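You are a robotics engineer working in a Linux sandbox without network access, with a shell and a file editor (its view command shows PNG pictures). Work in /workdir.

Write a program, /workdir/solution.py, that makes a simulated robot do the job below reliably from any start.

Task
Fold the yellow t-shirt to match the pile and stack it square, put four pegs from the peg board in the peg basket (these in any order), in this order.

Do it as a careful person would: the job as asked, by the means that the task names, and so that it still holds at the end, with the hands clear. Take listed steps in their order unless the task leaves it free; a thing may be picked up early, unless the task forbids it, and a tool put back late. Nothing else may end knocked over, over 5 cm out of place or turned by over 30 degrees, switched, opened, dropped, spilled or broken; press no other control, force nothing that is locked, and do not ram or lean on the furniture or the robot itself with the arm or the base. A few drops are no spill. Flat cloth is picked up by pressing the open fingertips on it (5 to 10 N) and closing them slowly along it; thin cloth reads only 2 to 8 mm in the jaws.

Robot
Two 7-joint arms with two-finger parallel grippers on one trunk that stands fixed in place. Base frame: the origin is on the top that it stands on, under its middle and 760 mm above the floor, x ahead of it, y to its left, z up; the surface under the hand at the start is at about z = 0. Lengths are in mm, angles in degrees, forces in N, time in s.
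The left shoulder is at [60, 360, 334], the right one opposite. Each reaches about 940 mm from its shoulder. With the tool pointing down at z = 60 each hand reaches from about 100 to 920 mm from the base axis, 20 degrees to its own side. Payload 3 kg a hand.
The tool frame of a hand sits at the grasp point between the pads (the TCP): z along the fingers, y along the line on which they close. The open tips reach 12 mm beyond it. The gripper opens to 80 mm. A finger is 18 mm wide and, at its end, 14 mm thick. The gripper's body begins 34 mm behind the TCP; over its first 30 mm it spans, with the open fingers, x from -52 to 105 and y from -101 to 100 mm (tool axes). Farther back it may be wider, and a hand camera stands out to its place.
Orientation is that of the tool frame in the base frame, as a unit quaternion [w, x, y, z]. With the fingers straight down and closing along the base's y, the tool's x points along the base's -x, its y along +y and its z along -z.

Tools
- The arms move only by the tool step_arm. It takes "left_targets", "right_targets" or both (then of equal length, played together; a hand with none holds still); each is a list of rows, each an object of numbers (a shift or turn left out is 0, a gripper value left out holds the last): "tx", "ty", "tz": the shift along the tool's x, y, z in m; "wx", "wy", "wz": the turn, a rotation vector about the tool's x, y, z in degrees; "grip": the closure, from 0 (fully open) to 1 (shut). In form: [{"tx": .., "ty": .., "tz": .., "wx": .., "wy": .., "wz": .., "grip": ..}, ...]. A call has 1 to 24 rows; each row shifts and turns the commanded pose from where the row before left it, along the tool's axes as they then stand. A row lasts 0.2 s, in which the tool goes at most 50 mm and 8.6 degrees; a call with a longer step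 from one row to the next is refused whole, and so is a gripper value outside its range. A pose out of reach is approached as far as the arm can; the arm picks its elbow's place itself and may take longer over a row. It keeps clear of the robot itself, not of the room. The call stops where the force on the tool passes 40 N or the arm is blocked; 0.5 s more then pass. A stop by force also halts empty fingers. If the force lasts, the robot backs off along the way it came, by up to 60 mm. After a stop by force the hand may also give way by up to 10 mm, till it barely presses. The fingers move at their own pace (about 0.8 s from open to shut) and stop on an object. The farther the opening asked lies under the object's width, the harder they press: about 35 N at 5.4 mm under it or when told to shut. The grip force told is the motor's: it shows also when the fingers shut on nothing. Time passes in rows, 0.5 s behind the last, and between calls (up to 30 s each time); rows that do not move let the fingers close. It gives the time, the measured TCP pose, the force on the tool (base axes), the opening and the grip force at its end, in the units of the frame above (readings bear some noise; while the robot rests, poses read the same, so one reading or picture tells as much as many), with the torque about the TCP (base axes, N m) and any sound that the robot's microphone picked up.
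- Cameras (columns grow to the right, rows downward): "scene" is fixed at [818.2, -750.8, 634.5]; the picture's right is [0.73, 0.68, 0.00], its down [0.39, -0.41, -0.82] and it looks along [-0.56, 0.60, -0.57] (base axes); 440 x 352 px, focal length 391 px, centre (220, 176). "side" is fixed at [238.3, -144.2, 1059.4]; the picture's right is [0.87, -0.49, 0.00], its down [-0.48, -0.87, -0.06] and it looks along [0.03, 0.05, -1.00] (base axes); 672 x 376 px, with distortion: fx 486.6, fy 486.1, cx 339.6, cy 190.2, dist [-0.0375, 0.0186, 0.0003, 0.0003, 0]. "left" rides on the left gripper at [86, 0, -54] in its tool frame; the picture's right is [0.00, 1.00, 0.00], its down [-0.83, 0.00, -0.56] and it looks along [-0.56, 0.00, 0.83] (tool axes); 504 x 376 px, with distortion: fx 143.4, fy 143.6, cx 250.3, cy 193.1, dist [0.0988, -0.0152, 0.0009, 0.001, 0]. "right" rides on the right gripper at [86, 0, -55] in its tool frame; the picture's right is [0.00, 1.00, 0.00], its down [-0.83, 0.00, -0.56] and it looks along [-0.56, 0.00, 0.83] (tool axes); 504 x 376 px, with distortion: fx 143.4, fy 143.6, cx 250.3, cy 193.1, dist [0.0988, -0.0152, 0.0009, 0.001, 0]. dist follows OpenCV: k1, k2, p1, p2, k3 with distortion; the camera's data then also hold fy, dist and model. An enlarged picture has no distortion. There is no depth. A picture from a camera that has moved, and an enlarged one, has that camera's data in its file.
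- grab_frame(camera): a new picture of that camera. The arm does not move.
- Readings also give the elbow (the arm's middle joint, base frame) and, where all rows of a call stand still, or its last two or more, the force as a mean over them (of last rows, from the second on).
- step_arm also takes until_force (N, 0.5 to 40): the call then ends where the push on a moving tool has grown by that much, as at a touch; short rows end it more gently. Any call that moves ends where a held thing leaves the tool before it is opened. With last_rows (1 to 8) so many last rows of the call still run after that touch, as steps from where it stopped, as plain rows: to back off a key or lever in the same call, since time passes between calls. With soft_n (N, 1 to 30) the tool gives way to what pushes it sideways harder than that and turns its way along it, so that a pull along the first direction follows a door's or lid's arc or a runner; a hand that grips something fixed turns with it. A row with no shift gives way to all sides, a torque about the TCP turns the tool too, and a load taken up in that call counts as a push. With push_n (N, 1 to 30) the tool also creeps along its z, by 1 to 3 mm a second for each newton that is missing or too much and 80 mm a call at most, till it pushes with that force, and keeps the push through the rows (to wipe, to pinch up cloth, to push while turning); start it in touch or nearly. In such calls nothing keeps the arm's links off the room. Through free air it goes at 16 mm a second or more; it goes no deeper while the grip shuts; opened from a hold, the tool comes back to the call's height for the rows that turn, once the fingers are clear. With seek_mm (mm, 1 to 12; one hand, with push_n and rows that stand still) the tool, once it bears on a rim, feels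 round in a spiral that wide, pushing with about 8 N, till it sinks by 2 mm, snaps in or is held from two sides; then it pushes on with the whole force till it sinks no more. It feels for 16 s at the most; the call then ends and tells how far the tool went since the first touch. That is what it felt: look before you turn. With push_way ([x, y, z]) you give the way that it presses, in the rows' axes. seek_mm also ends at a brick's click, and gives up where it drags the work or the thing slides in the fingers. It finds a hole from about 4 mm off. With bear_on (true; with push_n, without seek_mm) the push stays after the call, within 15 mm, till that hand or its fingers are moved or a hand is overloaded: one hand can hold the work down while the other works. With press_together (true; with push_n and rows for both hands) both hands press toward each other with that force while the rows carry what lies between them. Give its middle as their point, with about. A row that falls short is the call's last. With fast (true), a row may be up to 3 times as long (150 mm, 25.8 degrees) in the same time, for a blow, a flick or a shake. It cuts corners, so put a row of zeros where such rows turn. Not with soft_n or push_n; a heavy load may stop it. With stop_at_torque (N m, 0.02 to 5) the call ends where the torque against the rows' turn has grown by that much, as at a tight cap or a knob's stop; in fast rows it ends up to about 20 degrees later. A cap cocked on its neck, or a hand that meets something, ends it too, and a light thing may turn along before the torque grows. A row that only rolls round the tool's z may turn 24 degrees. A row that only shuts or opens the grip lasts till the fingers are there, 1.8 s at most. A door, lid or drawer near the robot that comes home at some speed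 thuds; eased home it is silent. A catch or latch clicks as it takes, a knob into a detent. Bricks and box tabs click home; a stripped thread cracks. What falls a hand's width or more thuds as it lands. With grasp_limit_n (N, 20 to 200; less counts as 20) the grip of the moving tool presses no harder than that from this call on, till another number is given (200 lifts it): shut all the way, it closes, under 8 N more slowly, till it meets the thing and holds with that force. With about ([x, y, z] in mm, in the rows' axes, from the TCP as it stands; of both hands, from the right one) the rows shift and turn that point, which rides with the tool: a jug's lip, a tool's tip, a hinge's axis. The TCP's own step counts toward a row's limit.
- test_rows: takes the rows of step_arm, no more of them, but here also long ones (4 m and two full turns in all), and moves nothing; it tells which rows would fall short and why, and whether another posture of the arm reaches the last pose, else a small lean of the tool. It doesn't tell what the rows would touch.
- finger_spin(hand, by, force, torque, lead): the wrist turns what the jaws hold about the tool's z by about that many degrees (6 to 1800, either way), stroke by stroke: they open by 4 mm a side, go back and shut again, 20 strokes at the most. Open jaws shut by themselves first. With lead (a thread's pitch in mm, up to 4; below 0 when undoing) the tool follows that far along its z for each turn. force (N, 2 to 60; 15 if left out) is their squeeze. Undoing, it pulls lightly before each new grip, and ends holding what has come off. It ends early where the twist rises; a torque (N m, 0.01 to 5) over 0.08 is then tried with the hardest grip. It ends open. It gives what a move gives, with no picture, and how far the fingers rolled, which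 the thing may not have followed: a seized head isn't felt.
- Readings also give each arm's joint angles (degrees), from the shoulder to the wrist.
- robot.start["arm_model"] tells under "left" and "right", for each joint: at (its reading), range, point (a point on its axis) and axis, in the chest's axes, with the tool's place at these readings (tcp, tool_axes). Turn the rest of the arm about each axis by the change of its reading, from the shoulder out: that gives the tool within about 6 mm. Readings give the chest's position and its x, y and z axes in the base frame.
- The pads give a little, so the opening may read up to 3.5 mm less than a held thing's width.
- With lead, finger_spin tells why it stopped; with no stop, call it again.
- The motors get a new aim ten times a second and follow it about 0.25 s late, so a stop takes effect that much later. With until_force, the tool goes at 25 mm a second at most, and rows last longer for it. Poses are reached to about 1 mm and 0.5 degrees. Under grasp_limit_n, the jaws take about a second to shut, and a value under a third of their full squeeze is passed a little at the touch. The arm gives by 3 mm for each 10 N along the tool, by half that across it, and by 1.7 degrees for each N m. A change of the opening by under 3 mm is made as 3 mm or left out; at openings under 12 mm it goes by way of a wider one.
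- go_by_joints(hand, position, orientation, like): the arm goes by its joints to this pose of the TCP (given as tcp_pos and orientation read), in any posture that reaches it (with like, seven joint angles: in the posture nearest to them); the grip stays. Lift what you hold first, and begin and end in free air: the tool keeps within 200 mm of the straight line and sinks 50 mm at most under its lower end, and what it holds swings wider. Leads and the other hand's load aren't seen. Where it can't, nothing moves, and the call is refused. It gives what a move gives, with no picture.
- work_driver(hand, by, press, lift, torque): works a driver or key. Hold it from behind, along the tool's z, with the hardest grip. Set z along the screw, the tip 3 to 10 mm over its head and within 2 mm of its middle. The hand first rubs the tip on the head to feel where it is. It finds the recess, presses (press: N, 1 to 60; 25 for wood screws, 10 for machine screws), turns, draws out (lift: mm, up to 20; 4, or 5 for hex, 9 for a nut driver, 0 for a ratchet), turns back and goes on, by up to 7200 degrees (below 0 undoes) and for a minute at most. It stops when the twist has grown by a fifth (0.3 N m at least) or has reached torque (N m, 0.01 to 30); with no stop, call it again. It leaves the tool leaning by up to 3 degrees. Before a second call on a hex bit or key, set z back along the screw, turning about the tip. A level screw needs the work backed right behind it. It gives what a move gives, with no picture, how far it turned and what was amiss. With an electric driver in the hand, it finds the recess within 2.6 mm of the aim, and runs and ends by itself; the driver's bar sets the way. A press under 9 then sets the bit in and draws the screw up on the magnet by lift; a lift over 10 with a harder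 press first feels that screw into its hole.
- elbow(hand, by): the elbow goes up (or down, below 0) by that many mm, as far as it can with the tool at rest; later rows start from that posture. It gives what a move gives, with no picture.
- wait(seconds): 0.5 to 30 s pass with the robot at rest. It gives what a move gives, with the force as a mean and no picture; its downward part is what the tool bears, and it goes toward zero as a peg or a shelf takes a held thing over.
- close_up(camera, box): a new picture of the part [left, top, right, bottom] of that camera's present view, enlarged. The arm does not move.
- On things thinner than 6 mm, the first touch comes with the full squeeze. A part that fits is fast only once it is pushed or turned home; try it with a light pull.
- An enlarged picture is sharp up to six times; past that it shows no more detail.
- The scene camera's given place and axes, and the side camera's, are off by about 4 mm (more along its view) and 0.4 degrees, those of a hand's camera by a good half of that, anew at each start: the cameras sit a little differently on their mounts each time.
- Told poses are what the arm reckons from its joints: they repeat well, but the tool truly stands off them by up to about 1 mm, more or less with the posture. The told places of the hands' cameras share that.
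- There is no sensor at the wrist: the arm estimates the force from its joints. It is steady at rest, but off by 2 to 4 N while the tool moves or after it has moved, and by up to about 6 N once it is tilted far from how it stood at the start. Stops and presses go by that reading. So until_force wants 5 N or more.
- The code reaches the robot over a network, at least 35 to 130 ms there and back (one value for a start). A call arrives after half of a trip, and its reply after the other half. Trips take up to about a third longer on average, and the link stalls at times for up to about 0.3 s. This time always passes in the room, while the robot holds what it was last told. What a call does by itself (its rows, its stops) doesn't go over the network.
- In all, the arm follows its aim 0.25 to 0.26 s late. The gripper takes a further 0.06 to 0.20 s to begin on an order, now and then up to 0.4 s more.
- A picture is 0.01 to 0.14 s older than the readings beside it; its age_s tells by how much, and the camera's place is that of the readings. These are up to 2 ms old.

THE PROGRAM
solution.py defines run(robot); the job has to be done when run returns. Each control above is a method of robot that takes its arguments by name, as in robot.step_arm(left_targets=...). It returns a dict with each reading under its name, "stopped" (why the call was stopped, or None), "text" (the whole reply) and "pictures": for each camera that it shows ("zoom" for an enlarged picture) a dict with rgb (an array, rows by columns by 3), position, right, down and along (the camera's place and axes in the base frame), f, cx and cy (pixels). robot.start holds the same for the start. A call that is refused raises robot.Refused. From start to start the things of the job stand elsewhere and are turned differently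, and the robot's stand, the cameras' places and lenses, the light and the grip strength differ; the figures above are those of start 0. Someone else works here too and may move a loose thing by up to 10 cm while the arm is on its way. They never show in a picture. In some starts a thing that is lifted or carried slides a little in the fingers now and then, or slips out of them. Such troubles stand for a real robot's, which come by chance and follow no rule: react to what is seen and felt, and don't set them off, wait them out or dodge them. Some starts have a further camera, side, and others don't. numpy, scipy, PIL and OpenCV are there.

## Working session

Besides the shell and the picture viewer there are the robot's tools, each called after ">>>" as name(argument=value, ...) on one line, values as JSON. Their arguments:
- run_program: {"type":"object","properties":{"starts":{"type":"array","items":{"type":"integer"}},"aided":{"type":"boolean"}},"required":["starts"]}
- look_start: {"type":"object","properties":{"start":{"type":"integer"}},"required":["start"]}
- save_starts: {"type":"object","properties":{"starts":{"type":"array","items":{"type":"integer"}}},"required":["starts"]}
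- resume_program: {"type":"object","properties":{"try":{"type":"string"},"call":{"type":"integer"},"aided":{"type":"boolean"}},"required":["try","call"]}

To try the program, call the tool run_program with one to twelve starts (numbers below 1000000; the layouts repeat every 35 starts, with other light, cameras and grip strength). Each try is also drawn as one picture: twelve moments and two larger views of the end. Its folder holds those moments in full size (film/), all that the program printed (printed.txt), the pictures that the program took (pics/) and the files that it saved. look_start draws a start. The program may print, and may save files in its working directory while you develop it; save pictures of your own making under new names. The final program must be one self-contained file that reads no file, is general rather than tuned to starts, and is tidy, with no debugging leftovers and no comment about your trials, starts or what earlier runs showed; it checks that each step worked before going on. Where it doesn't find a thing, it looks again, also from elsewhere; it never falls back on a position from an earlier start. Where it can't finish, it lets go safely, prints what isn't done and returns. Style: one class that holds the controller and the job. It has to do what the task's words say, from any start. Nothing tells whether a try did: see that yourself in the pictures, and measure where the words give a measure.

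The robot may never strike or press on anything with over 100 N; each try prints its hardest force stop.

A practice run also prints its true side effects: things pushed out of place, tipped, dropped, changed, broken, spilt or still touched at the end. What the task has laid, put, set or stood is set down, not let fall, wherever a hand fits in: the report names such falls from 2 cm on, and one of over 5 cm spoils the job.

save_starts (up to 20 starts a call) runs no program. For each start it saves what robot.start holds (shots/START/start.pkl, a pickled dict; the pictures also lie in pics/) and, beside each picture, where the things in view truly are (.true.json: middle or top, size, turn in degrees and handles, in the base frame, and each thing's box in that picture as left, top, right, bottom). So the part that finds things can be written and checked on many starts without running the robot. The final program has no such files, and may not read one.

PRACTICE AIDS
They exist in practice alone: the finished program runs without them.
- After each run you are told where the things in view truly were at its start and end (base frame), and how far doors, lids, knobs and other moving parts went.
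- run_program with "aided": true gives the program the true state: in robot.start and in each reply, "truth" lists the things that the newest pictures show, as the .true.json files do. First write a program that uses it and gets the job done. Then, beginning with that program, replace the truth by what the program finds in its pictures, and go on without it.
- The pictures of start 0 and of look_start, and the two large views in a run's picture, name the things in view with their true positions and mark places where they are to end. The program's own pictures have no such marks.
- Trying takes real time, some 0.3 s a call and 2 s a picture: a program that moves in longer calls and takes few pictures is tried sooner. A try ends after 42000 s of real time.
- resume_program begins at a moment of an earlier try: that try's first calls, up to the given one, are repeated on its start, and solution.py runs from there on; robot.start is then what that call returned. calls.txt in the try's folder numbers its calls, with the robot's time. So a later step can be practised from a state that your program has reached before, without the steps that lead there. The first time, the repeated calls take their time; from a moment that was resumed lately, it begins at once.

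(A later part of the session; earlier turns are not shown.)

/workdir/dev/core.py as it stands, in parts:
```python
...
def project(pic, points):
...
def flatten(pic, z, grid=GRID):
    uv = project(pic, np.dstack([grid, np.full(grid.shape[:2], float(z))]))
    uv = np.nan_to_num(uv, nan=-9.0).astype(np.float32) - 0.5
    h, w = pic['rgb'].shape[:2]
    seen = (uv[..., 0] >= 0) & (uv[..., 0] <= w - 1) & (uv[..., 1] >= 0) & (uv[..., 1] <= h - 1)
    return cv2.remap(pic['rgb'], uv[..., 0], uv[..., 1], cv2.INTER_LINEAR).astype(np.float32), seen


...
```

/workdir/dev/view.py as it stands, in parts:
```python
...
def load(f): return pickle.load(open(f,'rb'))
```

```bash
cd /workdir; for s in 9 21 26 24 31 2; do echo == $s; grep -v "truth hangL\|^       " runs/007_start$s/log.txt | cut -c1-170; done
```

```text
== 9
[   4|  1.9] {'fast': True} 6 L 340 -20 560 (0 0 -0) F -1 1 1 w80.1 g0 R 360 -400 341 (-0 0 -1) F -1 0 0 w39.9 g0 
    edge 572.0 lane -170.0 244.0
    truth 01_survey [[312.0, -13.0, 1.0], [309.0, 39.0, 1.0], [308.0, 137.0, 1.0], [387.0, -16.0, 1.0]] [314.0, 43.0, 46.0] 0.2 97.0
[  22|  4.9] {'fast': True} 10 L 296 132 25 (0 0 -0) F -1 3 0 w39.9 g0 R 360 -401 340 (-0 1 -0) F -1 1 -0 w39.9 g0 
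[  71|  7.7] {'push_n': 7} 5 L 297 132 14 (-0 -0 11) F 0 2 15 w3.0 g21 R 360 -401 340 (-0 1 -0) F -1 1 -0 w39.9 g0 
[ 180| 13.1] {'fast': True} 24 L 690 36 116 (0 2 4) F -0 2 -0 w2.7 g20 R 279 -4 450 (1 1 0) F -2 0 0 w39.9 g0 
[ 197| 13.9] {} 1 L 690 36 115 (0 1 5) F -0 2 -1 w2.7 g20 R 279 -3 450 (1 0 -0) F -2 1 0 w39.9 g0 
    truth 02_trail [[348.0, 78.0, 13.0], [432.0, 52.0, 23.0], [682.0, 35.0, 91.0], [448.0, -9.0, 1.0]] [657.0, -8.0, -45.0] 0.4 134.0
[ 252| 16.5] {'fast': True} 9 L 690 36 115 (0 1 5) F 1 -1 -1 w2.7 g21 R 358 88 22 (0 1 -0) F -1 1 1 w39.9 g0 
[ 416| 23.7] {'push_n': 7} 5 L 690 36 115 (0 1 5) F 1 -1 -1 w2.7 g20 R 359 89 15 (-0 -0 7) F -1 0 7 w7.2 g3 
[ 520| 29.2] {'fast': True} 24 L 309 184 412 (-2 1 2) F -0 3 -1 w39.9 g0 R 619 38 188 (1 -1 2) F -2 0 0 w4.5 g21 
[ 543| 30.4] {'fast': True} 3 L 282 76 448 (-2 2 2) F -1 2 0 w39.9 g0 R 689 37 116 (1 0 4) F -2 1 -0 w4.5 g21 
    truth 03_trail [[679.0, 36.0, 102.0], [499.0, -30.0, 9.0], [353.0, 26.0, 2.0], [437.0, 79.0, 14.0]] [429.0, 17.0, 4.0] 0.3 119.0
[ 590| 33.0] {'fast': True} 8 L 334 114 19 (0 -0 3) F -2 1 -0 w39.9 g0 R 689 38 117 (1 -0 3) F -2 0 0 w4.5 g21 
[ 721| 40.4] {'push_n': 7} 5 L 335 114 15 (-1 -0 7) F -2 2 6 w6.3 g3 R 689 38 117 (1 -0 3) F -2 0 0 w4.5 g21 
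    dist 377.7
[ 780| 43.7] {'fast': True} 11 L 229 221 397 (1 -0 3) F 0 0 -1 w3.3 g21 R 231 -146 399 (-1 -0 1) F -0 1 -0 w4.5 g21 
[ 838| 47.5] {'until_force': 6} 16 L 230 296 398 (0 0 2) F -1 -5 -1 w3.3 g21 R 231 -220 399 (-1 -2 1) F -0 5 1 w4.5 g21 
    taut 515.7
    truth hang [[231.0, -228.0, 385.0], [242.0, -22.0, 174.0], [228.0, 282.0, 286.0], [199.0, -15.0, 185.0]] [218.0, 204.0, 308.0] 0.2 403.0
[ 888| 50.2] {'fast': True} 9 L 499 256 69 (1 0 3) F -1 0 -0 w3.3 g21 R 499 -184 70 (1 1 2) F -2 -0 1 w4.5 g21 
[ 905| 51.4] {} 1 L 499 256 69 (1 0 3) F -1 0 -0 w48.0 g0 R 500 -183 70 (0 0 2) F -2 -0 1 w47.7 g0 
[ 930| 53.6] {'fast': True} 8 L 339 28 558 (1 -1 2) F -1 1 -1 w48.0 g0 R 360 -399 340 (-0 -1 0) F -2 0 0 w39.6 g0 
    truth 06_half [[489.0, -203.0, 15.0], [389.0, -31.0, 1.0], [468.0, 283.0, 1.0], [352.0, -15.0, 1.0]] [463.0, 203.0, 7.0] 0.4 36.0
    pair [[468.0, 283.0], [352.0, -15.0]] 319.8
[ 943| 56.5] {'fast': True} 10 L 475 267 19 (0 0 3) F 1 -0 0 w39.9 g0 R 367 -12 20 (1 1 2) F -0 0 2 w39.6 g0 
[1083| 63.5] {'push_n': 7} 5 L 475 268 16 (-0 -0 6) F 0 0 8 w6.9 g2 R 368 -11 18 (0 0 4) F 0 -0 6 w6.3 g2 
[1125| 66.1] {'fast': True} 10 L 171 177 498 (-1 0 2) F -1 1 -1 w4.5 g21 R 172 -103 498 (-2 -0 2) F -0 0 -0 w3.6 g21 
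[1183| 69.9] {'until_force': 6} 15 L 170 245 498 (0 7 2) F -2 -3 -2 w4.5 g21 R 171 -170 499 (-1 -8 1) F -1 5 0 w3.6 g21 stopped in row 15 (right hand): the force on the t
    taut 414.1
    truth hang [[170.0, -142.0, 189.0], [163.0, 149.0, 164.0], [168.0, 255.0, 496.0], [170.0, -178.0, 477.0]] [139.0, 93.0, 487.0] 0.2 514.0
[1235| 73.2] {'fast': True} 12 L 562 236 74 (-2 2 -2) F -1 -3 0 w4.5 g21 R 559 -167 71 (1 3 1) F -1 2 1 w3.6 g21 
[1253| 74.6] {} 1 L 562 237 74 (-2 1 -2) F -1 -0 -0 w48.3 g0 R 559 -168 70 (1 4 2) F -1 0 1 w47.7 g0 
[1261| 77.0] {'fast': True} 9 L 340 28 561 (-0 -1 -1) F -1 1 -1 w48.3 g0 R 358 -402 340 (2 2 0) F -1 1 0 w39.9 g0 
    truth 09_flat [[348.0, -148.0, 12.0], [326.0, 132.0, 2.0], [564.0, 251.0, 5.0], [540.0, -182.0, 5.0]] [523.0, 57.0, 26.0] 0.6 31.0
== 21
[   4|  1.8] {'fast': True} 6 L 340 -20 560 (0 -0 0) F -0 0 1 w80.0 g0 R 360 -400 340 (0 0 0) F 0 -1 -2 w40.0 g0 
    edge 630.0 lane -216.0 240.0
    truth 01_survey [[362.0, -13.0, 1.0], [359.0, 39.0, 1.0], [358.0, 137.0, 1.0], [437.0, -16.0, 1.0]] [364.0, 43.0, 46.0] 0.2 97.0
[  24|  4.6] {'fast': True} 10 L 356 135 25 (-0 0 -0) F -1 0 2 w40.0 g0 R 360 -400 340 (0 0 0) F 1 -1 -2 w40.0 g0 
[ 167| 11.6] {'push_n': 7} 5 L 356 135 18 (-0 0 7) F -2 0 7 w5.5 g4 R 360 -400 340 (0 0 0) F 1 -1 -2 w40.0 g0 
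[ 272| 17.1] {'fast': True} 24 L 690 14 118 (0 -2 2) F -2 0 1 w3.5 g37 R 279 -28 450 (1 0 -0) F -0 -2 0 w40.0 g0 
[ 290| 17.9] {} 1 L 690 14 118 (0 -2 2) F -1 -2 1 w3.5 g37 R 280 -28 450 (0 0 -0) F -0 -2 0 w40.0 g0 
    truth 02_trail [[347.0, 57.0, 19.0], [444.0, 105.0, 24.0], [701.0, 15.0, 95.0], [433.0, -33.0, 1.0]] [645.0, -37.0, -2.0] 0.4 121.0
[ 347| 20.5] {'fast': True} 9 L 690 13 118 (0 -1 2) F -2 -1 1 w3.5 g37 R 365 62 22 (0 0 0) F -1 -1 -1 w40.0 g0 
[ 499| 27.9] {'push_n': 7} 5 L 690 13 118 (0 -1 2) F -2 -1 1 w3.5 g37 R 365 63 15 (-0 -1 7) F -1 -1 7 w3.5 g37 
[ 597| 33.3] {'fast': True} 24 L 321 227 394 (-1 -1 1) F 1 1 2 w39.7 g0 R 584 10 222 (1 2 4) F 1 -0 -2 w3.5 g37 
[ 627| 34.9] {'fast': True} 4 L 281 53 449 (-1 -1 1) F -1 -0 3 w39.7 g0 R 690 9 116 (0 3 4) F 0 0 -2 w3.5 g37 
    truth 03_trail [[664.0, 9.0, 116.0], [560.0, -30.0, 2.0], [410.0, -24.0, 8.0], [486.0, -47.0, 48.0]] [409.0, 92.0, 14.0] 0.3 120.0
[ 689| 38.1] {'fast': True} 9 L 413 67 20 (0 -1 2) F -1 -1 3 w39.7 g0 R 690 9 116 (0 3 4) F 1 -1 -2 w3.5 g37 
[ 842| 45.1] {'push_n': 7} 5 L 413 67 18 (0 -0 4) F -2 0 7 w7.0 g10 R 690 9 116 (0 3 4) F 1 -0 -2 w3.5 g37 
    dist 300.4
[ 906| 48.4] {'fast': True} 11 L 231 157 400 (-1 0 0) F 1 -0 -0 w6.7 g8 R 229 -134 397 (1 1 3) F 2 -0 -3 w3.5 g36 
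[ 960| 51.8] {'until_force': 6} 15 L 231 218 399 (-1 15 1) F -2 -2 -1 w6.4 g8 R 230 -194 397 (0 -14 3) F 0 1 -1 w3.5 g37 stopped in row 14 (left hand): the force on the t
    taut 411.7
    truth hang [[236.0, -216.0, 398.0], [242.0, -113.0, 134.0], [228.0, 227.0, 181.0], [199.0, 73.0, 253.0]] [233.0, 221.0, 383.0] 0.2 411.0
[1003| 54.6] {'fast': True} 9 L 500 211 72 (0 1 -0) F -2 -1 2 w6.4 g8 R 500 -187 73 (0 -1 -1) F 1 0 -2 w3.5 g37 
[1020| 56.0] {} 1 L 500 211 72 (0 1 -0) F -2 -0 2 w47.6 g0 R 499 -188 73 (1 -0 -1) F 1 -0 -2 w48.1 g0 
[1025| 58.2] {'fast': True} 8 L 339 2 560 (1 0 0) F -1 0 1 w47.6 g0 R 360 -400 341 (-0 -0 -1) F -0 -0 -1 w40.0 g0 
    truth 06_half [[481.0, -209.0, 9.0], [353.0, -115.0, 2.0], [390.0, 219.0, 3.0], [392.0, 77.0, 14.0]] [547.0, 213.0, 16.0] 0.5 41.0
    pair [[353.0, -115.0], [481.0, -209.0]] 158.8
[1032| 61.2] {'fast': True} 9 L 359 -82 220 (7 -22 -198) F -1 1 3 w39.7 g0 R 463 -234 172 (26 41 -150) F 1 -2 -1 w40.0 g0 
[1034| 63.2] {'push_n': 7} 5 L 359 -82 215 (7 -22 -193) F 0 1 2 w0.0 g29 R 464 -235 164 (25 41 -142) F 1 -1 -0 w0.0 g26 
[1038| 65.6] {'fast': True} 9 L 169 112 499 (1 0 1) F 1 -2 1 w0.0 g29 R 169 -90 501 (1 2 -1) F 2 -2 -2 w0.0 g26 
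[1044| 69.2] {'until_force': 6} 15 L 168 187 499 (2 0 1) F -1 -2 1 w0.0 g28 R 170 -164 501 (0 1 -1) F -1 0 -2 w0.0 g27 
    taut 350.8
    truth hang [[481.0, -209.0, 9.0], [353.0, -115.0, 2.0], [390.0, 219.0, 3.0], [392.0, 77.0, 14.0]] [547.0, 213.0, 16.0] 0.5 41.0
[1053| 74.0] {'fast': True} 12 L 559 182 72 (1 -1 -0) F -1 -1 2 w0.0 g29 R 559 -157 73 (1 -0 -1) F 1 -0 -1 w0.0 g26 
[1056| 76.2] {} 1 L 559 182 72 (1 -0 -0) F -1 -1 2 w48.4 g0 R 559 -157 72 (1 -1 -0) F 0 -0 -1 w48.4 g0 
[1061| 78.8] {'fast': True} 8 L 339 2 561 (1 -0 -1) F -1 -1 0 w48.4 g0 R 359 -402 340 (1 2 -0) F -0 -1 -2 w40.3 g0 
    truth 09_flat [[481.0, -209.0, 9.0], [353.0, -115.0, 2.0], [390.0, 219.0, 3.0], [392.0, 77.0, 14.0]] [547.0, 213.0, 16.0] 0.5 41.0
== 26
[   3|  1.8] {'fast': True} 6 L 340 -20 560 (0 -0 0) F -0 2 -1 w80.1 g0 R 360 -400 340 (0 -0 -0) F 1 -0 1 w39.9 g0 
    edge 624.0 lane -192.0 250.0
    truth 01_survey [[392.0, 93.0, 1.0], [395.0, 41.0, 1.0], [396.0, -57.0, 1.0], [317.0, 96.0, 1.0]] [390.0, 37.0, 46.0] 0.2 97.0
[  16|  4.6] {'fast': True} 10 L 359 400 340 (1 0 0) F -1 2 -0 w39.9 g0 R 398 -56 24 (0 0 1) F 2 1 1 w39.9 g0 
[  66|  7.4] {'push_n': 7} 5 L 359 400 340 (1 -0 0) F -1 2 -0 w39.9 g0 R 399 -55 15 (-1 0 10) F -1 -0 9 w2.7 g18 
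[ 181| 12.8] {'fast': True} 24 L 280 69 450 (0 0 -0) F -0 1 0 w39.9 g0 R 690 29 115 (0 -0 5) F 2 0 1 w2.7 g19 
[ 196| 13.6] {} 1 L 280 69 450 (-0 -0 -0) F 0 1 0 w39.9 g0 R 690 29 115 (0 0 5) F 1 -0 -0 w2.7 g19 
    truth 02_trail [[350.0, 11.0, 18.0], [461.0, 76.0, 23.0], [688.0, 24.0, 94.0], [433.0, 14.0, 1.0]] [657.0, 49.0, -7.0] 0.3 130.0
[ 256| 16.4] {'fast': True} 10 L 369 18 22 (-0 -0 -0) F -1 -1 1 w39.9 g0 R 690 29 115 (0 0 5) F 2 1 -0 w2.7 g18 
[ 423| 23.6] {'push_n': 7} 5 L 369 17 15 (-0 1 7) F 0 1 7 w5.7 g3 R 690 29 115 (0 0 5) F 2 1 -0 w2.7 g18 
[ 527| 29.0] {'fast': True} 24 L 584 29 222 (1 -0 3) F -0 2 -0 w5.1 g2 R 322 -203 394 (-2 -2 1) F 1 -1 -0 w39.6 g0 
[ 555| 30.6] {'fast': True} 4 L 689 30 117 (1 -1 3) F 2 0 -1 w5.1 g2 R 282 -10 448 (-2 -1 2) F 2 -2 -1 w39.6 g0 
    truth 03_trail [[665.0, 24.0, 111.0], [550.0, -9.0, 2.0], [360.0, 24.0, 1.0], [440.0, 121.0, 21.0]] [365.0, -21.0, 2.0] 0.3 119.0
[ 608| 33.3] {'fast': True} 10 L 689 30 117 (1 -1 3) F 1 -0 -1 w5.1 g2 R 368 35 20 (0 0 2) F -0 0 0 w39.6 g0 
[ 765| 40.5] {'push_n': 7} 5 L 689 30 117 (1 -1 3) F 1 0 -1 w5.1 g2 R 369 34 18 (0 0 4) F 2 -2 7 w7.8 g4 
    dist 337.2
[ 821| 43.3] {'fast': True} 11 L 229 193 397 (1 -0 3) F 1 -0 -0 w3.6 g20 R 232 -137 396 (-2 3 4) F 2 1 1 w3.6 g20 
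[ 888| 46.9] {'until_force': 6} 15 L 230 266 398 (1 1 2) F 2 -3 -2 w3.6 g20 R 232 -211 396 (-2 2 4) F 0 4 -1 w3.6 g20 
    taut 477.7
    truth hang [[223.0, 291.0, 392.0], [261.0, 100.0, 205.0], [232.0, -213.0, 372.0], [218.0, 16.0, 230.0]] [229.0, -179.0, 398.0] 0.2 401.0
[ 940| 49.5] {'fast': True} 9 L 499 250 70 (1 -1 2) F 1 1 1 w3.6 g20 R 500 -192 68 (-0 1 4) F -0 1 4 w3.6 g20 
[ 975| 51.6] {} 1 L 499 250 70 (1 -1 2) F 1 1 1 w48.3 g0 R 500 -192 69 (-0 1 3) F 1 1 2 w47.4 g0 
[ 987| 53.9] {'fast': True} 8 L 340 18 557 (-0 1 3) F 2 -0 -1 w48.3 g0 R 362 -402 334 (-2 2 6) F 1 1 0 w39.6 g0 
    truth 06_half [[476.0, 268.0, 26.0], [410.0, 112.0, 2.0], [500.0, -189.0, 52.0], [392.0, 18.0, 1.0]] [515.0, -157.0, 58.0] 0.3 67.0
    pair [[392.0, 18.0], [500.0, -189.0]] 233.5
[1008| 56.5] {'fast': True} 9 L 408 20 19 (0 -1 3) F 0 1 2 w40.2 g0 R 494 -173 19 (-1 -0 3) F 0 0 7 w39.6 g0 
[1183| 63.9] {'push_n': 7} 5 L 410 20 16 (-1 -1 6) F 2 1 7 w6.9 g4 R 494 -172 20 (-1 -1 2) F 2 -0 7 w8.7 g16 
[1245| 66.7] {'fast': True} 10 L 170 129 498 (-0 -0 2) F 2 2 -0 w3.6 g20 R 170 -72 498 (0 1 2) F 0 0 1 w8.1 g14 
[1305| 70.0] {'until_force': 6} 15 L 170 186 498 (0 18 2) F 2 -3 0 w3.6 g20 R 170 -129 498 (-0 -17 2) F 1 2 -1 w8.1 g15 stopped in row 13 (left hand): the force on the to
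    taut 315.2
    truth hang [[169.0, 179.0, 168.0], [150.0, -111.0, 192.0], [170.0, -156.0, 492.0], [170.0, 188.0, 482.0]] [178.0, -83.0, 489.0] 0.1 505.0
[1369| 73.3] {'fast': True} 12 L 562 180 73 (-2 0 -1) F 1 -0 -0 w3.6 g20 R 560 -125 72 (-0 2 -0) F 3 2 -1 w8.1 g15 
[1390| 74.9] {} 1 L 562 180 73 (-2 1 -1) F 1 1 0 w47.7 g0 R 560 -125 72 (-0 2 -0) F 2 0 1 w48.3 g0 
[1403| 77.1] {'fast': True} 8 L 340 19 560 (-0 -0 -0) F 1 1 -2 w47.7 g0 R 359 -401 340 (1 1 -0) F -1 0 -0 w40.2 g0 
    truth 09_flat [[333.0, 180.0, 9.0], [347.0, -91.0, 3.0], [583.0, -144.0, 12.0], [622.0, 191.0, 12.0]] [622.0, -62.0, 2.0] 0.6 48.0
== 24
[   4|  2.0] {'fast': True} 6 L 340 -20 561 (0 0 -1) F 1 -2 -1 w79.9 g0 R 359 -401 340 (1 1 0) F -0 0 -0 w40.0 g0 
    edge 574.0 lane -264.0 192.0
    truth 01_survey [[389.0, -15.0, 2.0], [334.0, -21.0, 1.0], [282.0, 79.0, 1.0], [378.0, -98.0, 1.0]] [231.0, 4.0, 4.0] 0.2 98.0
[  23|  4.8] {'fast': True} 10 L 360 399 340 (0 1 -0) F -1 -2 -1 w40.0 g0 R 397 -84 26 (-1 0 -1) F -0 -1 0 w40.0 g0 
[ 193| 11.8] {'push_n': 7} 5 L 360 399 340 (0 1 -0) F -1 -2 -1 w40.0 g0 R 398 -84 16 (-1 0 9) F -1 -1 7 w7.4 g8 
[ 328| 17.3] {'fast': True} 24 L 320 202 396 (-0 0 -1) F 0 -1 -1 w40.0 g0 R 584 -36 224 (1 0 2) F 1 -1 -1 w6.7 g5 
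[ 362| 18.7] {'fast': True} 4 L 281 4 450 (-1 0 -0) F -0 -1 -0 w40.0 g0 R 689 -37 118 (1 1 2) F 1 -1 -2 w6.7 g6 
    truth 02_trail [[536.0, 9.0, 1.0], [420.0, -91.0, 2.0], [432.0, -49.0, 1.0], [688.0, -28.0, 93.0]] [561.0, -16.0, 3.0] 0.3 122.0
[ 442| 21.7] {'fast': True} 11 L 426 -108 22 (-0 0 -0) F 0 0 1 w40.0 g0 R 689 -36 119 (1 0 1) F 1 -1 -1 w6.7 g6 
[ 620| 28.7] {'push_n': 7} 5 L 426 -108 16 (-0 1 6) F 1 0 7 w7.1 g8 R 689 -36 119 (1 0 1) F 1 -1 -1 w6.7 g6 
[ 752| 35.8] {'fast': True} 24 L 620 -37 186 (-0 1 4) F 0 0 -0 w6.3 g5 R 304 -183 411 (3 -1 2) F 1 -0 -2 w39.8 g0 
[ 789| 37.7] {'fast': True} 3 L 692 -36 116 (-2 0 4) F -1 0 1 w6.3 g5 R 278 -75 448 (2 -1 2) F 0 -2 -1 w39.8 g0 
    truth 03_trail [[698.0, 18.0, -65.0], [699.0, -25.0, 78.0], [509.0, 5.0, 1.0], [481.0, -41.0, 1.0]] [376.0, 3.0, 4.0] 0.3 124.0
[ 838| 40.5] {'fast': True} 10 L 691 -36 115 (-1 0 5) F 1 0 0 w6.3 g5 R 386 -19 20 (0 0 2) F 0 0 0 w39.8 g0 
[ 891| 43.1] {'push_n': 7} 5 L 691 -36 116 (-1 0 4) F 1 0 0 w6.3 g5 R 386 -18 15 (0 -0 7) F 0 -1 6 w2.9 g30 
    dist 322.5
[ 951| 46.4] {'fast': True} 11 L 232 121 395 (-2 -1 5) F 0 -1 -1 w6.2 g4 R 230 -191 398 (-0 -1 2) F -0 -1 -1 w2.7 g30 
[ 996| 50.0] {'until_force': 6} 15 L 231 195 396 (-1 1 4) F -1 -6 -0 w5.7 g4 R 229 -266 399 (1 -1 1) F 1 4 -1 w2.7 g30 
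    taut 460.9
    truth hang [[235.0, 118.0, 221.0], [231.0, 183.0, 339.0], [209.0, -113.0, 208.0], [247.0, -164.0, 197.0]] [226.0, -278.0, 383.0] 0.2 405.0
[1035| 52.6] {'fast': True} 9 L 502 184 68 (-2 -0 4) F -1 -1 2 w5.7 g3 R 499 -257 70 (1 1 2) F 0 0 -2 w2.7 g30 
[1050| 53.9] {} 1 L 501 185 67 (-1 -1 5) F -0 -1 0 w47.9 g0 R 499 -257 70 (1 1 2) F 1 -0 -2 w48.4 g0 
[1072| 56.1] {'fast': True} 8 L 341 -46 556 (-1 0 4) F 1 -2 0 w47.9 g0 R 358 -400 339 (2 -0 1) F 1 0 0 w40.5 g0 
    truth 06_half [[411.0, 130.0, 2.0], [488.0, 184.0, 2.0], [360.0, -108.0, 4.0], [398.0, -159.0, 1.0]] [490.0, -239.0, 16.0] 0.4 52.0
    pair [[488.0, 184.0], [411.0, 130.0]] 94.0
[1089| 60.8] {'fast': True} 11 L 502 175 19 (-0 -0 3) F 4 3 11 w39.8 g0 R 418 114 19 (2 1 3) F -6 -4 1 w40.5 g0 
[1196| 68.0] {'push_n': 7} 5 L 503 175 18 (-1 -1 4) F 6 2 6 w7.1 g4 R 419 115 15 (1 1 7) F -6 -6 7 w2.2 g30 
[1243| 70.7] {'fast': True} 10 L 170 57 497 (0 7 3) F 1 -4 1 w4.3 g31 R 176 -131 502 (-6 -5 -2) F -1 3 -2 w2.2 g30 
[1277| 72.7] {'until_force': 6} 15 L 168 80 498 (2 59 2) F -0 -6 -1 w4.1 g30 R 177 -154 502 (-7 -57 -2) F -1 5 -1 w2.2 g30 stopped in row 7 (left hand): the force on the 
    taut 234.6
    truth hang [[160.0, -129.0, 481.0], [147.0, 61.0, 484.0], [249.0, 53.0, 182.0], [123.0, -175.0, 178.0]] [205.0, 0.0, 123.0] 0.2 513.0
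[1337| 76.4] {'fast': True} 12 L 560 83 74 (-0 -8 -2) F -0 -6 0 w4.1 g30 R 560 -152 73 (0 4 -1) F -1 6 -1 w2.2 g30 
[1360| 78.4] {} 1 L 560 83 74 (-0 -8 -2) F -1 -1 0 w47.7 g0 R 560 -151 73 (0 4 -1) F -0 1 -1 w48.0 g0 
[1382| 80.6] {'fast': True} 8 L 340 -44 558 (-0 -2 2) F 2 -1 -0 w47.7 g0 R 360 -403 344 (-0 3 -4) F 0 -1 -0 w40.0 g0 
    truth 09_flat [[600.0, -149.0, -55.0], [592.0, 29.0, -90.0], [413.0, 61.0, 1.0], [309.0, -186.0, 8.0]] [316.0, 22.0, 9.0] 0.5 48.0
== 31
[   4|  1.9] {'fast': True} 6 L 340 -20 560 (0 -0 0) F -0 -1 -1 w80.1 g0 R 359 -400 340 (1 0 0) F 0 -2 0 w40.0 g0 
    edge 578.0 lane -216.0 248.0
    truth 01_survey [[312.0, -63.0, 1.0], [309.0, -11.0, 1.0], [308.0, 87.0, 1.0], [387.0, -66.0, 1.0]] [314.0, -7.0, 46.0] 0.2 97.0
[  17|  4.6] {'fast': True} 9 L 302 85 25 (-0 0 0) F -2 0 2 w40.0 g0 R 359 -400 340 (1 0 0) F 0 -2 0 w40.0 g0 
[  82|  7.8] {'push_n': 7} 5 L 302 85 15 (-0 0 10) F -0 -1 4 w2.8 g37 R 359 -400 340 (1 0 0) F 0 -2 0 w40.0 g0 
[ 225| 14.0] {'fast': True} 24 L 690 15 120 (0 1 0) F 0 -1 1 w2.5 g37 R 279 -24 450 (1 0 -0) F 1 -2 0 w40.0 g0 
[ 244| 14.8] {} 1 L 690 15 119 (0 1 1) F 0 -1 1 w2.5 g37 R 279 -24 450 (1 0 -0) F 1 -2 0 w40.0 g0 
    truth 02_trail [[360.0, 73.0, 16.0], [453.0, -21.0, 17.0], [683.0, 15.0, 94.0], [469.0, -40.0, 1.0]] [664.0, -29.0, -29.0] 0.3 141.0
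[ 312| 17.8] {'fast': True} 10 L 690 15 119 (0 1 1) F 0 -0 0 w2.5 g37 R 382 87 22 (1 -0 0) F -1 -1 -0 w40.0 g0 
[ 491| 25.0] {'push_n': 7} 5 L 690 15 119 (0 1 1) F 0 -0 0 w2.5 g36 R 382 87 15 (1 -0 7) F 1 -1 7 w6.2 g6 
[ 596| 30.6] {'fast': True} 24 L 320 228 394 (-0 -0 1) F 1 -1 -0 w39.8 g0 R 586 16 221 (-1 0 4) F 0 -1 -0 w5.9 g4 
[ 639| 32.8] {'fast': True} 4 L 280 57 449 (-0 -1 1) F 0 -0 1 w39.8 g0 R 691 16 116 (-1 -0 4) F -0 0 -1 w5.9 g4 
    truth 03_trail [[668.0, 14.0, 103.0], [539.0, -28.0, 53.0], [396.0, 16.0, 3.0], [512.0, 10.0, 36.0]] [446.0, 16.0, 6.0] 0.3 120.0
[ 690| 35.6] {'fast': True} 9 L 397 56 21 (0 -1 1) F -0 -1 1 w39.8 g0 R 691 16 116 (-1 -0 4) F -1 -0 -1 w5.9 g4 
[ 854| 43.0] {'push_n': 7} 5 L 397 55 15 (-0 -0 7) F -1 -0 7 w6.2 g4 R 691 16 116 (-1 -0 4) F -1 -0 -1 w5.9 g4 
    dist 313.9
[ 913| 46.0] {'fast': True} 11 L 230 169 398 (-0 -1 2) F 1 -2 -2 w3.9 g37 R 233 -136 398 (-3 0 2) F 1 -1 0 w5.9 g4 
[ 977| 49.6] {'until_force': 6} 15 L 231 244 397 (-1 -1 3) F 0 -5 0 w3.9 g37 R 232 -210 398 (-2 -1 2) F 2 2 1 w5.9 g4 
    taut 454.2
    truth hang [[234.0, -231.0, 385.0], [254.0, -73.0, 155.0], [255.0, 216.0, 239.0], [194.0, -7.0, 218.0]] [223.0, 200.0, 339.0] 0.2 414.0
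[1021| 52.2] {'fast': True} 9 L 499 237 69 (1 -1 3) F -2 -2 1 w3.9 g37 R 501 -204 69 (-1 0 3) F -2 0 -0 w5.9 g4 
[1036| 53.4] {} 1 L 500 236 68 (0 -0 4) F 0 -1 1 w48.2 g0 R 501 -204 69 (-1 0 3) F -1 -1 -0 w48.4 g0 
[1043| 55.6] {'fast': True} 8 L 342 8 558 (-2 -2 2) F 1 -0 0 w48.2 g0 R 363 -400 338 (-3 0 2) F 2 1 -2 w40.6 g0 
    truth 06_half [[512.0, -244.0, 2.0], [392.0, -76.0, 2.0], [436.0, 210.0, 1.0], [366.0, -8.0, 4.0]] [510.0, 184.0, 6.0] 0.4 50.0
    pair [[436.0, 210.0], [366.0, -8.0]] 229.0
[1058| 58.4] {'fast': True} 10 L 444 196 20 (0 -1 2) F -0 -1 3 w40.3 g0 R 383 -10 20 (-0 0 2) F 0 -1 1 w40.3 g0 
[1116| 61.2] {'push_n': 7} 5 L 446 196 19 (-1 -0 3) F 0 -1 7 w3.6 g37 R 384 -9 18 (-1 -0 4) F 1 -2 8 w3.1 g37 
[1161| 63.9] {'fast': True} 10 L 175 116 501 (-5 -0 -1) F 2 -1 0 w3.6 g37 R 172 -86 498 (-2 2 2) F 1 -2 -0 w3.1 g37 
[1191| 66.3] {'until_force': 6} 15 L 175 152 502 (-5 39 -2) F 0 -2 -0 w3.6 g37 R 172 -122 498 (-2 -37 2) F -0 0 1 w3.1 g37 stopped in row 9 (left hand): the force on the 
    taut 274.1
    truth hang [[199.0, -154.0, 174.0], [133.0, -132.0, 409.0], [171.0, 165.0, 482.0], [164.0, -128.0, 482.0]] [246.0, 44.0, 347.0] 0.2 504.0
[1243| 69.5] {'fast': True} 12 L 560 145 71 (0 2 1) F -1 -2 1 w3.6 g37 R 561 -117 73 (-1 2 -1) F -0 -1 -1 w3.1 g37 
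[1266| 70.9] {} 1 L 559 145 71 (1 2 1) F -0 -2 1 w48.2 g0 R 561 -117 73 (-1 2 -1) F -0 -1 -1 w48.2 g0 
[1279| 73.2] {'fast': True} 8 L 339 6 560 (1 -0 0) F 1 -2 0 w48.2 g0 R 360 -401 341 (0 1 -1) F 0 1 -0 w40.3 g0 
    truth 09_flat [[378.0, -164.0, 2.0], [505.0, -110.0, 32.0], [574.0, 157.0, 19.0], [620.0, -111.0, -19.0]] [562.0, 47.0, 2.0] 0.4 61.0
== 2
[   4|  1.8] {'fast': True} 6 L 340 -20 560 (0 -0 -0) F 1 2 0 w80.0 g0 R 360 -400 340 (0 0 -0) F -1 -0 -0 w40.0 g0 
    edge 626.0 lane -286.0 198.0
    truth 01_survey [[315.0, -55.0, 2.0], [370.0, -49.0, 1.0], [422.0, -149.0, 1.0], [326.0, 28.0, 1.0]] [473.0, -74.0, 4.0] 0.2 98.0
[  20|  4.4] {'fast': True} 9 L 307 17 24 (-0 0 0) F 1 2 1 w40.0 g0 R 360 -400 340 (0 0 -0) F -1 -0 -1 w40.0 g0 
[ 201| 11.5] {'push_n': 7} 5 L 307 17 17 (-0 0 8) F 1 2 6 w7.2 g6 R 360 -400 340 (0 0 -0) F -2 -1 -0 w40.0 g0 
[ 322| 16.9] {'fast': True} 23 L 690 -44 116 (-0 0 4) F 0 2 -1 w6.1 g3 R 280 -84 450 (-0 -0 0) F -2 0 0 w40.0 g0 
    truth 02_trail [[520.0, 12.0, 2.0], [417.0, -91.0, 2.0], [448.0, -58.0, 1.0], [694.0, -39.0, 85.0]] [542.0, -5.0, 2.0] 0.2 116.0
[ 379| 19.2] {'fast': True} 8 L 690 -44 116 (-0 0 4) F 0 1 -1 w6.1 g3 R 424 -113 23 (-1 0 -1) F -1 1 2 w40.0 g0 
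[ 547| 26.1] {'push_n': 7} 5 L 690 -44 116 (-0 0 4) F 0 1 -1 w6.1 g3 R 424 -113 18 (-2 0 4) F -1 -1 7 w8.1 g6 
[ 668| 31.7] {'fast': True} 24 L 328 226 386 (-2 0 1) F 0 2 0 w40.3 g0 R 570 -43 237 (0 -1 3) F -0 0 -1 w4.2 g26 
[ 699| 33.4] {'fast': True} 5 L 282 -5 448 (-2 1 2) F 1 4 -0 w40.3 g0 R 690 -44 116 (0 0 4) F -0 -1 0 w4.2 g26 
    truth 03_trail [[658.0, 26.0, -11.0], [683.0, -10.0, 54.0], [483.0, 26.0, 6.0], [527.0, -90.0, 1.0]] [416.0, -40.0, 6.0] 0.3 120.0
[ 746| 36.0] {'fast': True} 9 L 399 -59 19 (0 -0 3) F 2 1 -0 w40.3 g0 R 690 -44 117 (0 0 3) F -0 0 -1 w4.2 g26 
[ 807| 38.9] {'push_n': 7} 5 L 399 -61 15 (-0 2 7) F 1 0 8 w3.4 g26 R 690 -44 117 (0 0 3) F -0 0 -1 w4.2 g26 
    dist 309.9
[ 877| 42.4] {'fast': True} 11 L 230 106 398 (-0 0 2) F 1 1 -0 w3.2 g26 R 229 -192 399 (1 -2 1) F -1 1 -0 w3.9 g26 
[ 947| 46.6] {'until_force': 6} 16 L 230 178 399 (0 3 1) F -0 -4 2 w3.2 g26 R 229 -264 399 (1 -4 1) F -1 6 0 w3.9 g26 stopped in row 16 (left hand): the force on the tool
    taut 442.7
    truth hang [[274.0, -82.0, 371.0], [235.0, -204.0, 387.0], [289.0, -12.0, 185.0], [208.0, 117.0, 219.0]] [244.0, 153.0, 349.0] 0.2 403.0
[ 993| 49.1] {'fast': True} 9 L 501 173 72 (-1 -2 -0) F 1 -2 2 w3.2 g26 R 500 -260 72 (0 1 0) F -1 3 1 w3.9 g26 
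[1016| 50.4] {} 1 L 501 174 72 (-1 -3 -0) F 0 1 1 w47.7 g0 R 500 -261 72 (-0 2 0) F -2 -0 1 w47.8 g0 
[1023| 52.6] {'fast': True} 8 L 341 -53 559 (-1 -1 1) F 0 2 0 w47.7 g0 R 360 -401 340 (-0 1 -0) F -1 1 1 w39.8 g0 
    truth 06_half [[597.0, -67.0, 29.0], [446.0, -39.0, 9.0], [433.0, -13.0, 1.0], [371.0, 114.0, 7.0]] [503.0, 172.0, 2.0] 0.4 52.0
    pair [[371.0, 114.0], [433.0, -13.0]] 141.3
[1037| 55.5] {'fast': True} 10 L 388 110 22 (-1 -2 0) F 0 2 0 w39.6 g0 R 450 -12 21 (-0 2 1) F -0 1 -1 w39.8 g0 
[1162| 62.6] {'push_n': 7} 5 L 389 111 15 (-2 -2 7) F 0 3 7 w2.2 g26 R 451 -12 17 (-1 2 5) F 1 2 7 w5.3 g4 
[1178| 63.8] {'fast': True} 10 L 376 107 155 (-206 -51 345) F 2 2 -0 w2.2 g26 R 437 -19 157 (-267 -125 343) F -1 0 0 w0.0 g20 stopped in row 3 (right hand): the held thin
[1248| 69.1] {'until_force': 6} 24 L 325 113 242 (-0 0 -0) F 2 1 -2 w2.2 g26 R 371 -69 244 (-0 -0 -1) F -1 1 -0 w0.0 g20 
[1320| 74.5] {'until_force': 6} 24 L 273 120 329 (-0 -1 -1) F 1 1 -2 w2.2 g27 R 303 -119 331 (0 -0 -2) F -2 0 -0 w0.0 g21 
[1378| 79.9] {'until_force': 6} 24 L 222 126 415 (-0 -0 -1) F 2 1 -2 w2.2 g27 R 237 -168 417 (0 -1 -3) F -1 1 1 w0.0 g21 
[1425| 85.5] {'until_force': 6} 24 L 171 132 501 (-1 -0 -1) F 0 3 -1 w2.2 g26 R 170 -218 504 (-0 -2 -4) F -2 1 -0 w0.0 g20 
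    taut 349.0
    truth hang [[173.0, 127.0, 147.0], [203.0, 50.0, 15.0], [149.0, 113.0, 108.0], [171.0, 143.0, 487.0]] [202.0, 189.0, 257.0] 0.1 498.0
[1459| 88.7] {'fast': True} 12 L 559 125 72 (1 -0 0) F 1 1 0 w2.2 g26 R 558 -214 74 (2 2 -2) F -0 -0 1 w0.0 g20 
[1471| 90.3] {} 1 L 559 125 72 (1 -0 0) F 1 0 0 w47.5 g0 R 558 -215 74 (2 3 -2) F -0 -0 -0 w47.8 g0 
[1474| 92.5] {'fast': True} 8 L 342 -54 561 (-2 -0 -1) F -2 2 -1 w47.5 g0 R 357 -400 343 (3 0 -3) F -1 -1 -0 w39.8 g0 
    truth 09_flat [[263.0, 119.0, 10.0], [212.0, 40.0, 2.0], [212.0, 119.0, 1.0], [559.0, 140.0, 8.0]] [376.0, 142.0, 2.0] 0.4 69.0
```

```bash
cd /workdir; cat > tmp/hang.py <<'E'
import sys,pickle,glob,cv2,numpy as np
sys.path.insert(0,'dev'); from core import *
ims=[]
for s,k,x in [(4,'07',170),(9,'07',170),(26,'07',170),(24,'07',170),(4,'04',232),(9,'04',232),(26,'04',232),(31,'04',232)]:
    d=pickle.load(open(f'runs/007_start{s}/{k}_hang.pkl','rb')); pic=d['pic']
    Y,Z=np.meshgrid(np.arange(-340,360,1.5),np.arange(560,0,-1.5))
    uv=np.nan_to_num(project(pic,np.dstack([np.full(Y.shape,x),Y,Z])),nan=-9).astype(np.float32)-.5
    im=cv2.remap(pic['rgb'],uv[...,0],uv[...,1],cv2.INTER_CUBIC)[:,:,::-1].copy()
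    t=[t for t in d['truth'] if t['name'].startswith('yellow')][0]
    for p,c in zip(t['own_corners']+[t['neck']], [(0,0,255),(0,0,255),(0,255,0),(0,255,0),(255,255,255)]): cv2.circle(im,(int((p[1]+340)/1.5),int((560-p[2])/1.5)),3,c,-1)
    ims.append(im)
    if s==4: print(t)
cv2.imwrite('tmp/a.png',np.vstack([np.hstack(ims[:4]),np.hstack(ims[4:])]))
ims=[]
for s in (4,9,26,24):
    d=pickle.load(open(f'runs/007_start{s}/09_flat.pkl','rb')); pic=d['pic']
    X,Y=np.meshgrid(np.arange(250,680,1.),np.arange(290,-290,-1.))
    im,_=flatten(pic,6,np.dstack([X,Y])); ims.append(im.astype(np.uint8)[:,:,::-1])
cv2.imwrite('tmp/b.png',np.hstack(ims))
E
python tmp/hang.py
```

```text
{'name': 'yellow t-shirt', 'centre': [173.0, 8.0, 399.0], 'corners': [[165.0, 275.0, 490.0], [170.0, -260.0, 503.0], [178.0, -259.0, 495.0], [176.0, 273.0, 493.0]], 'top_z': 515.0, 'own_corners': [[166.0, 160.0, 183.0], [178.0, -141.0, 201.0], [170.0, -260.0, 503.0], [171.0, 270.0, 490.0]], 'lies_open': 0.13, 'neck': [152.0, 3.0, 436.0]}
{'name': 'yellow t-shirt', 'centre': [236.0, 9.0, 277.0], 'corners': [[230.0, 268.0, 384.0], [233.0, -257.0, 389.0], [233.0, -257.0, 389.0], [234.0, 272.0, 393.0]], 'top_z': 402.0, 'own_corners': [[234.0, 272.0, 393.0], [223.0, 39.0, 188.0], [233.0, -254.0, 385.0], [219.0, 126.0, 89.0]], 'lies_open': 0.15, 'neck': [234.0, -114.0, 164.0]}
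```

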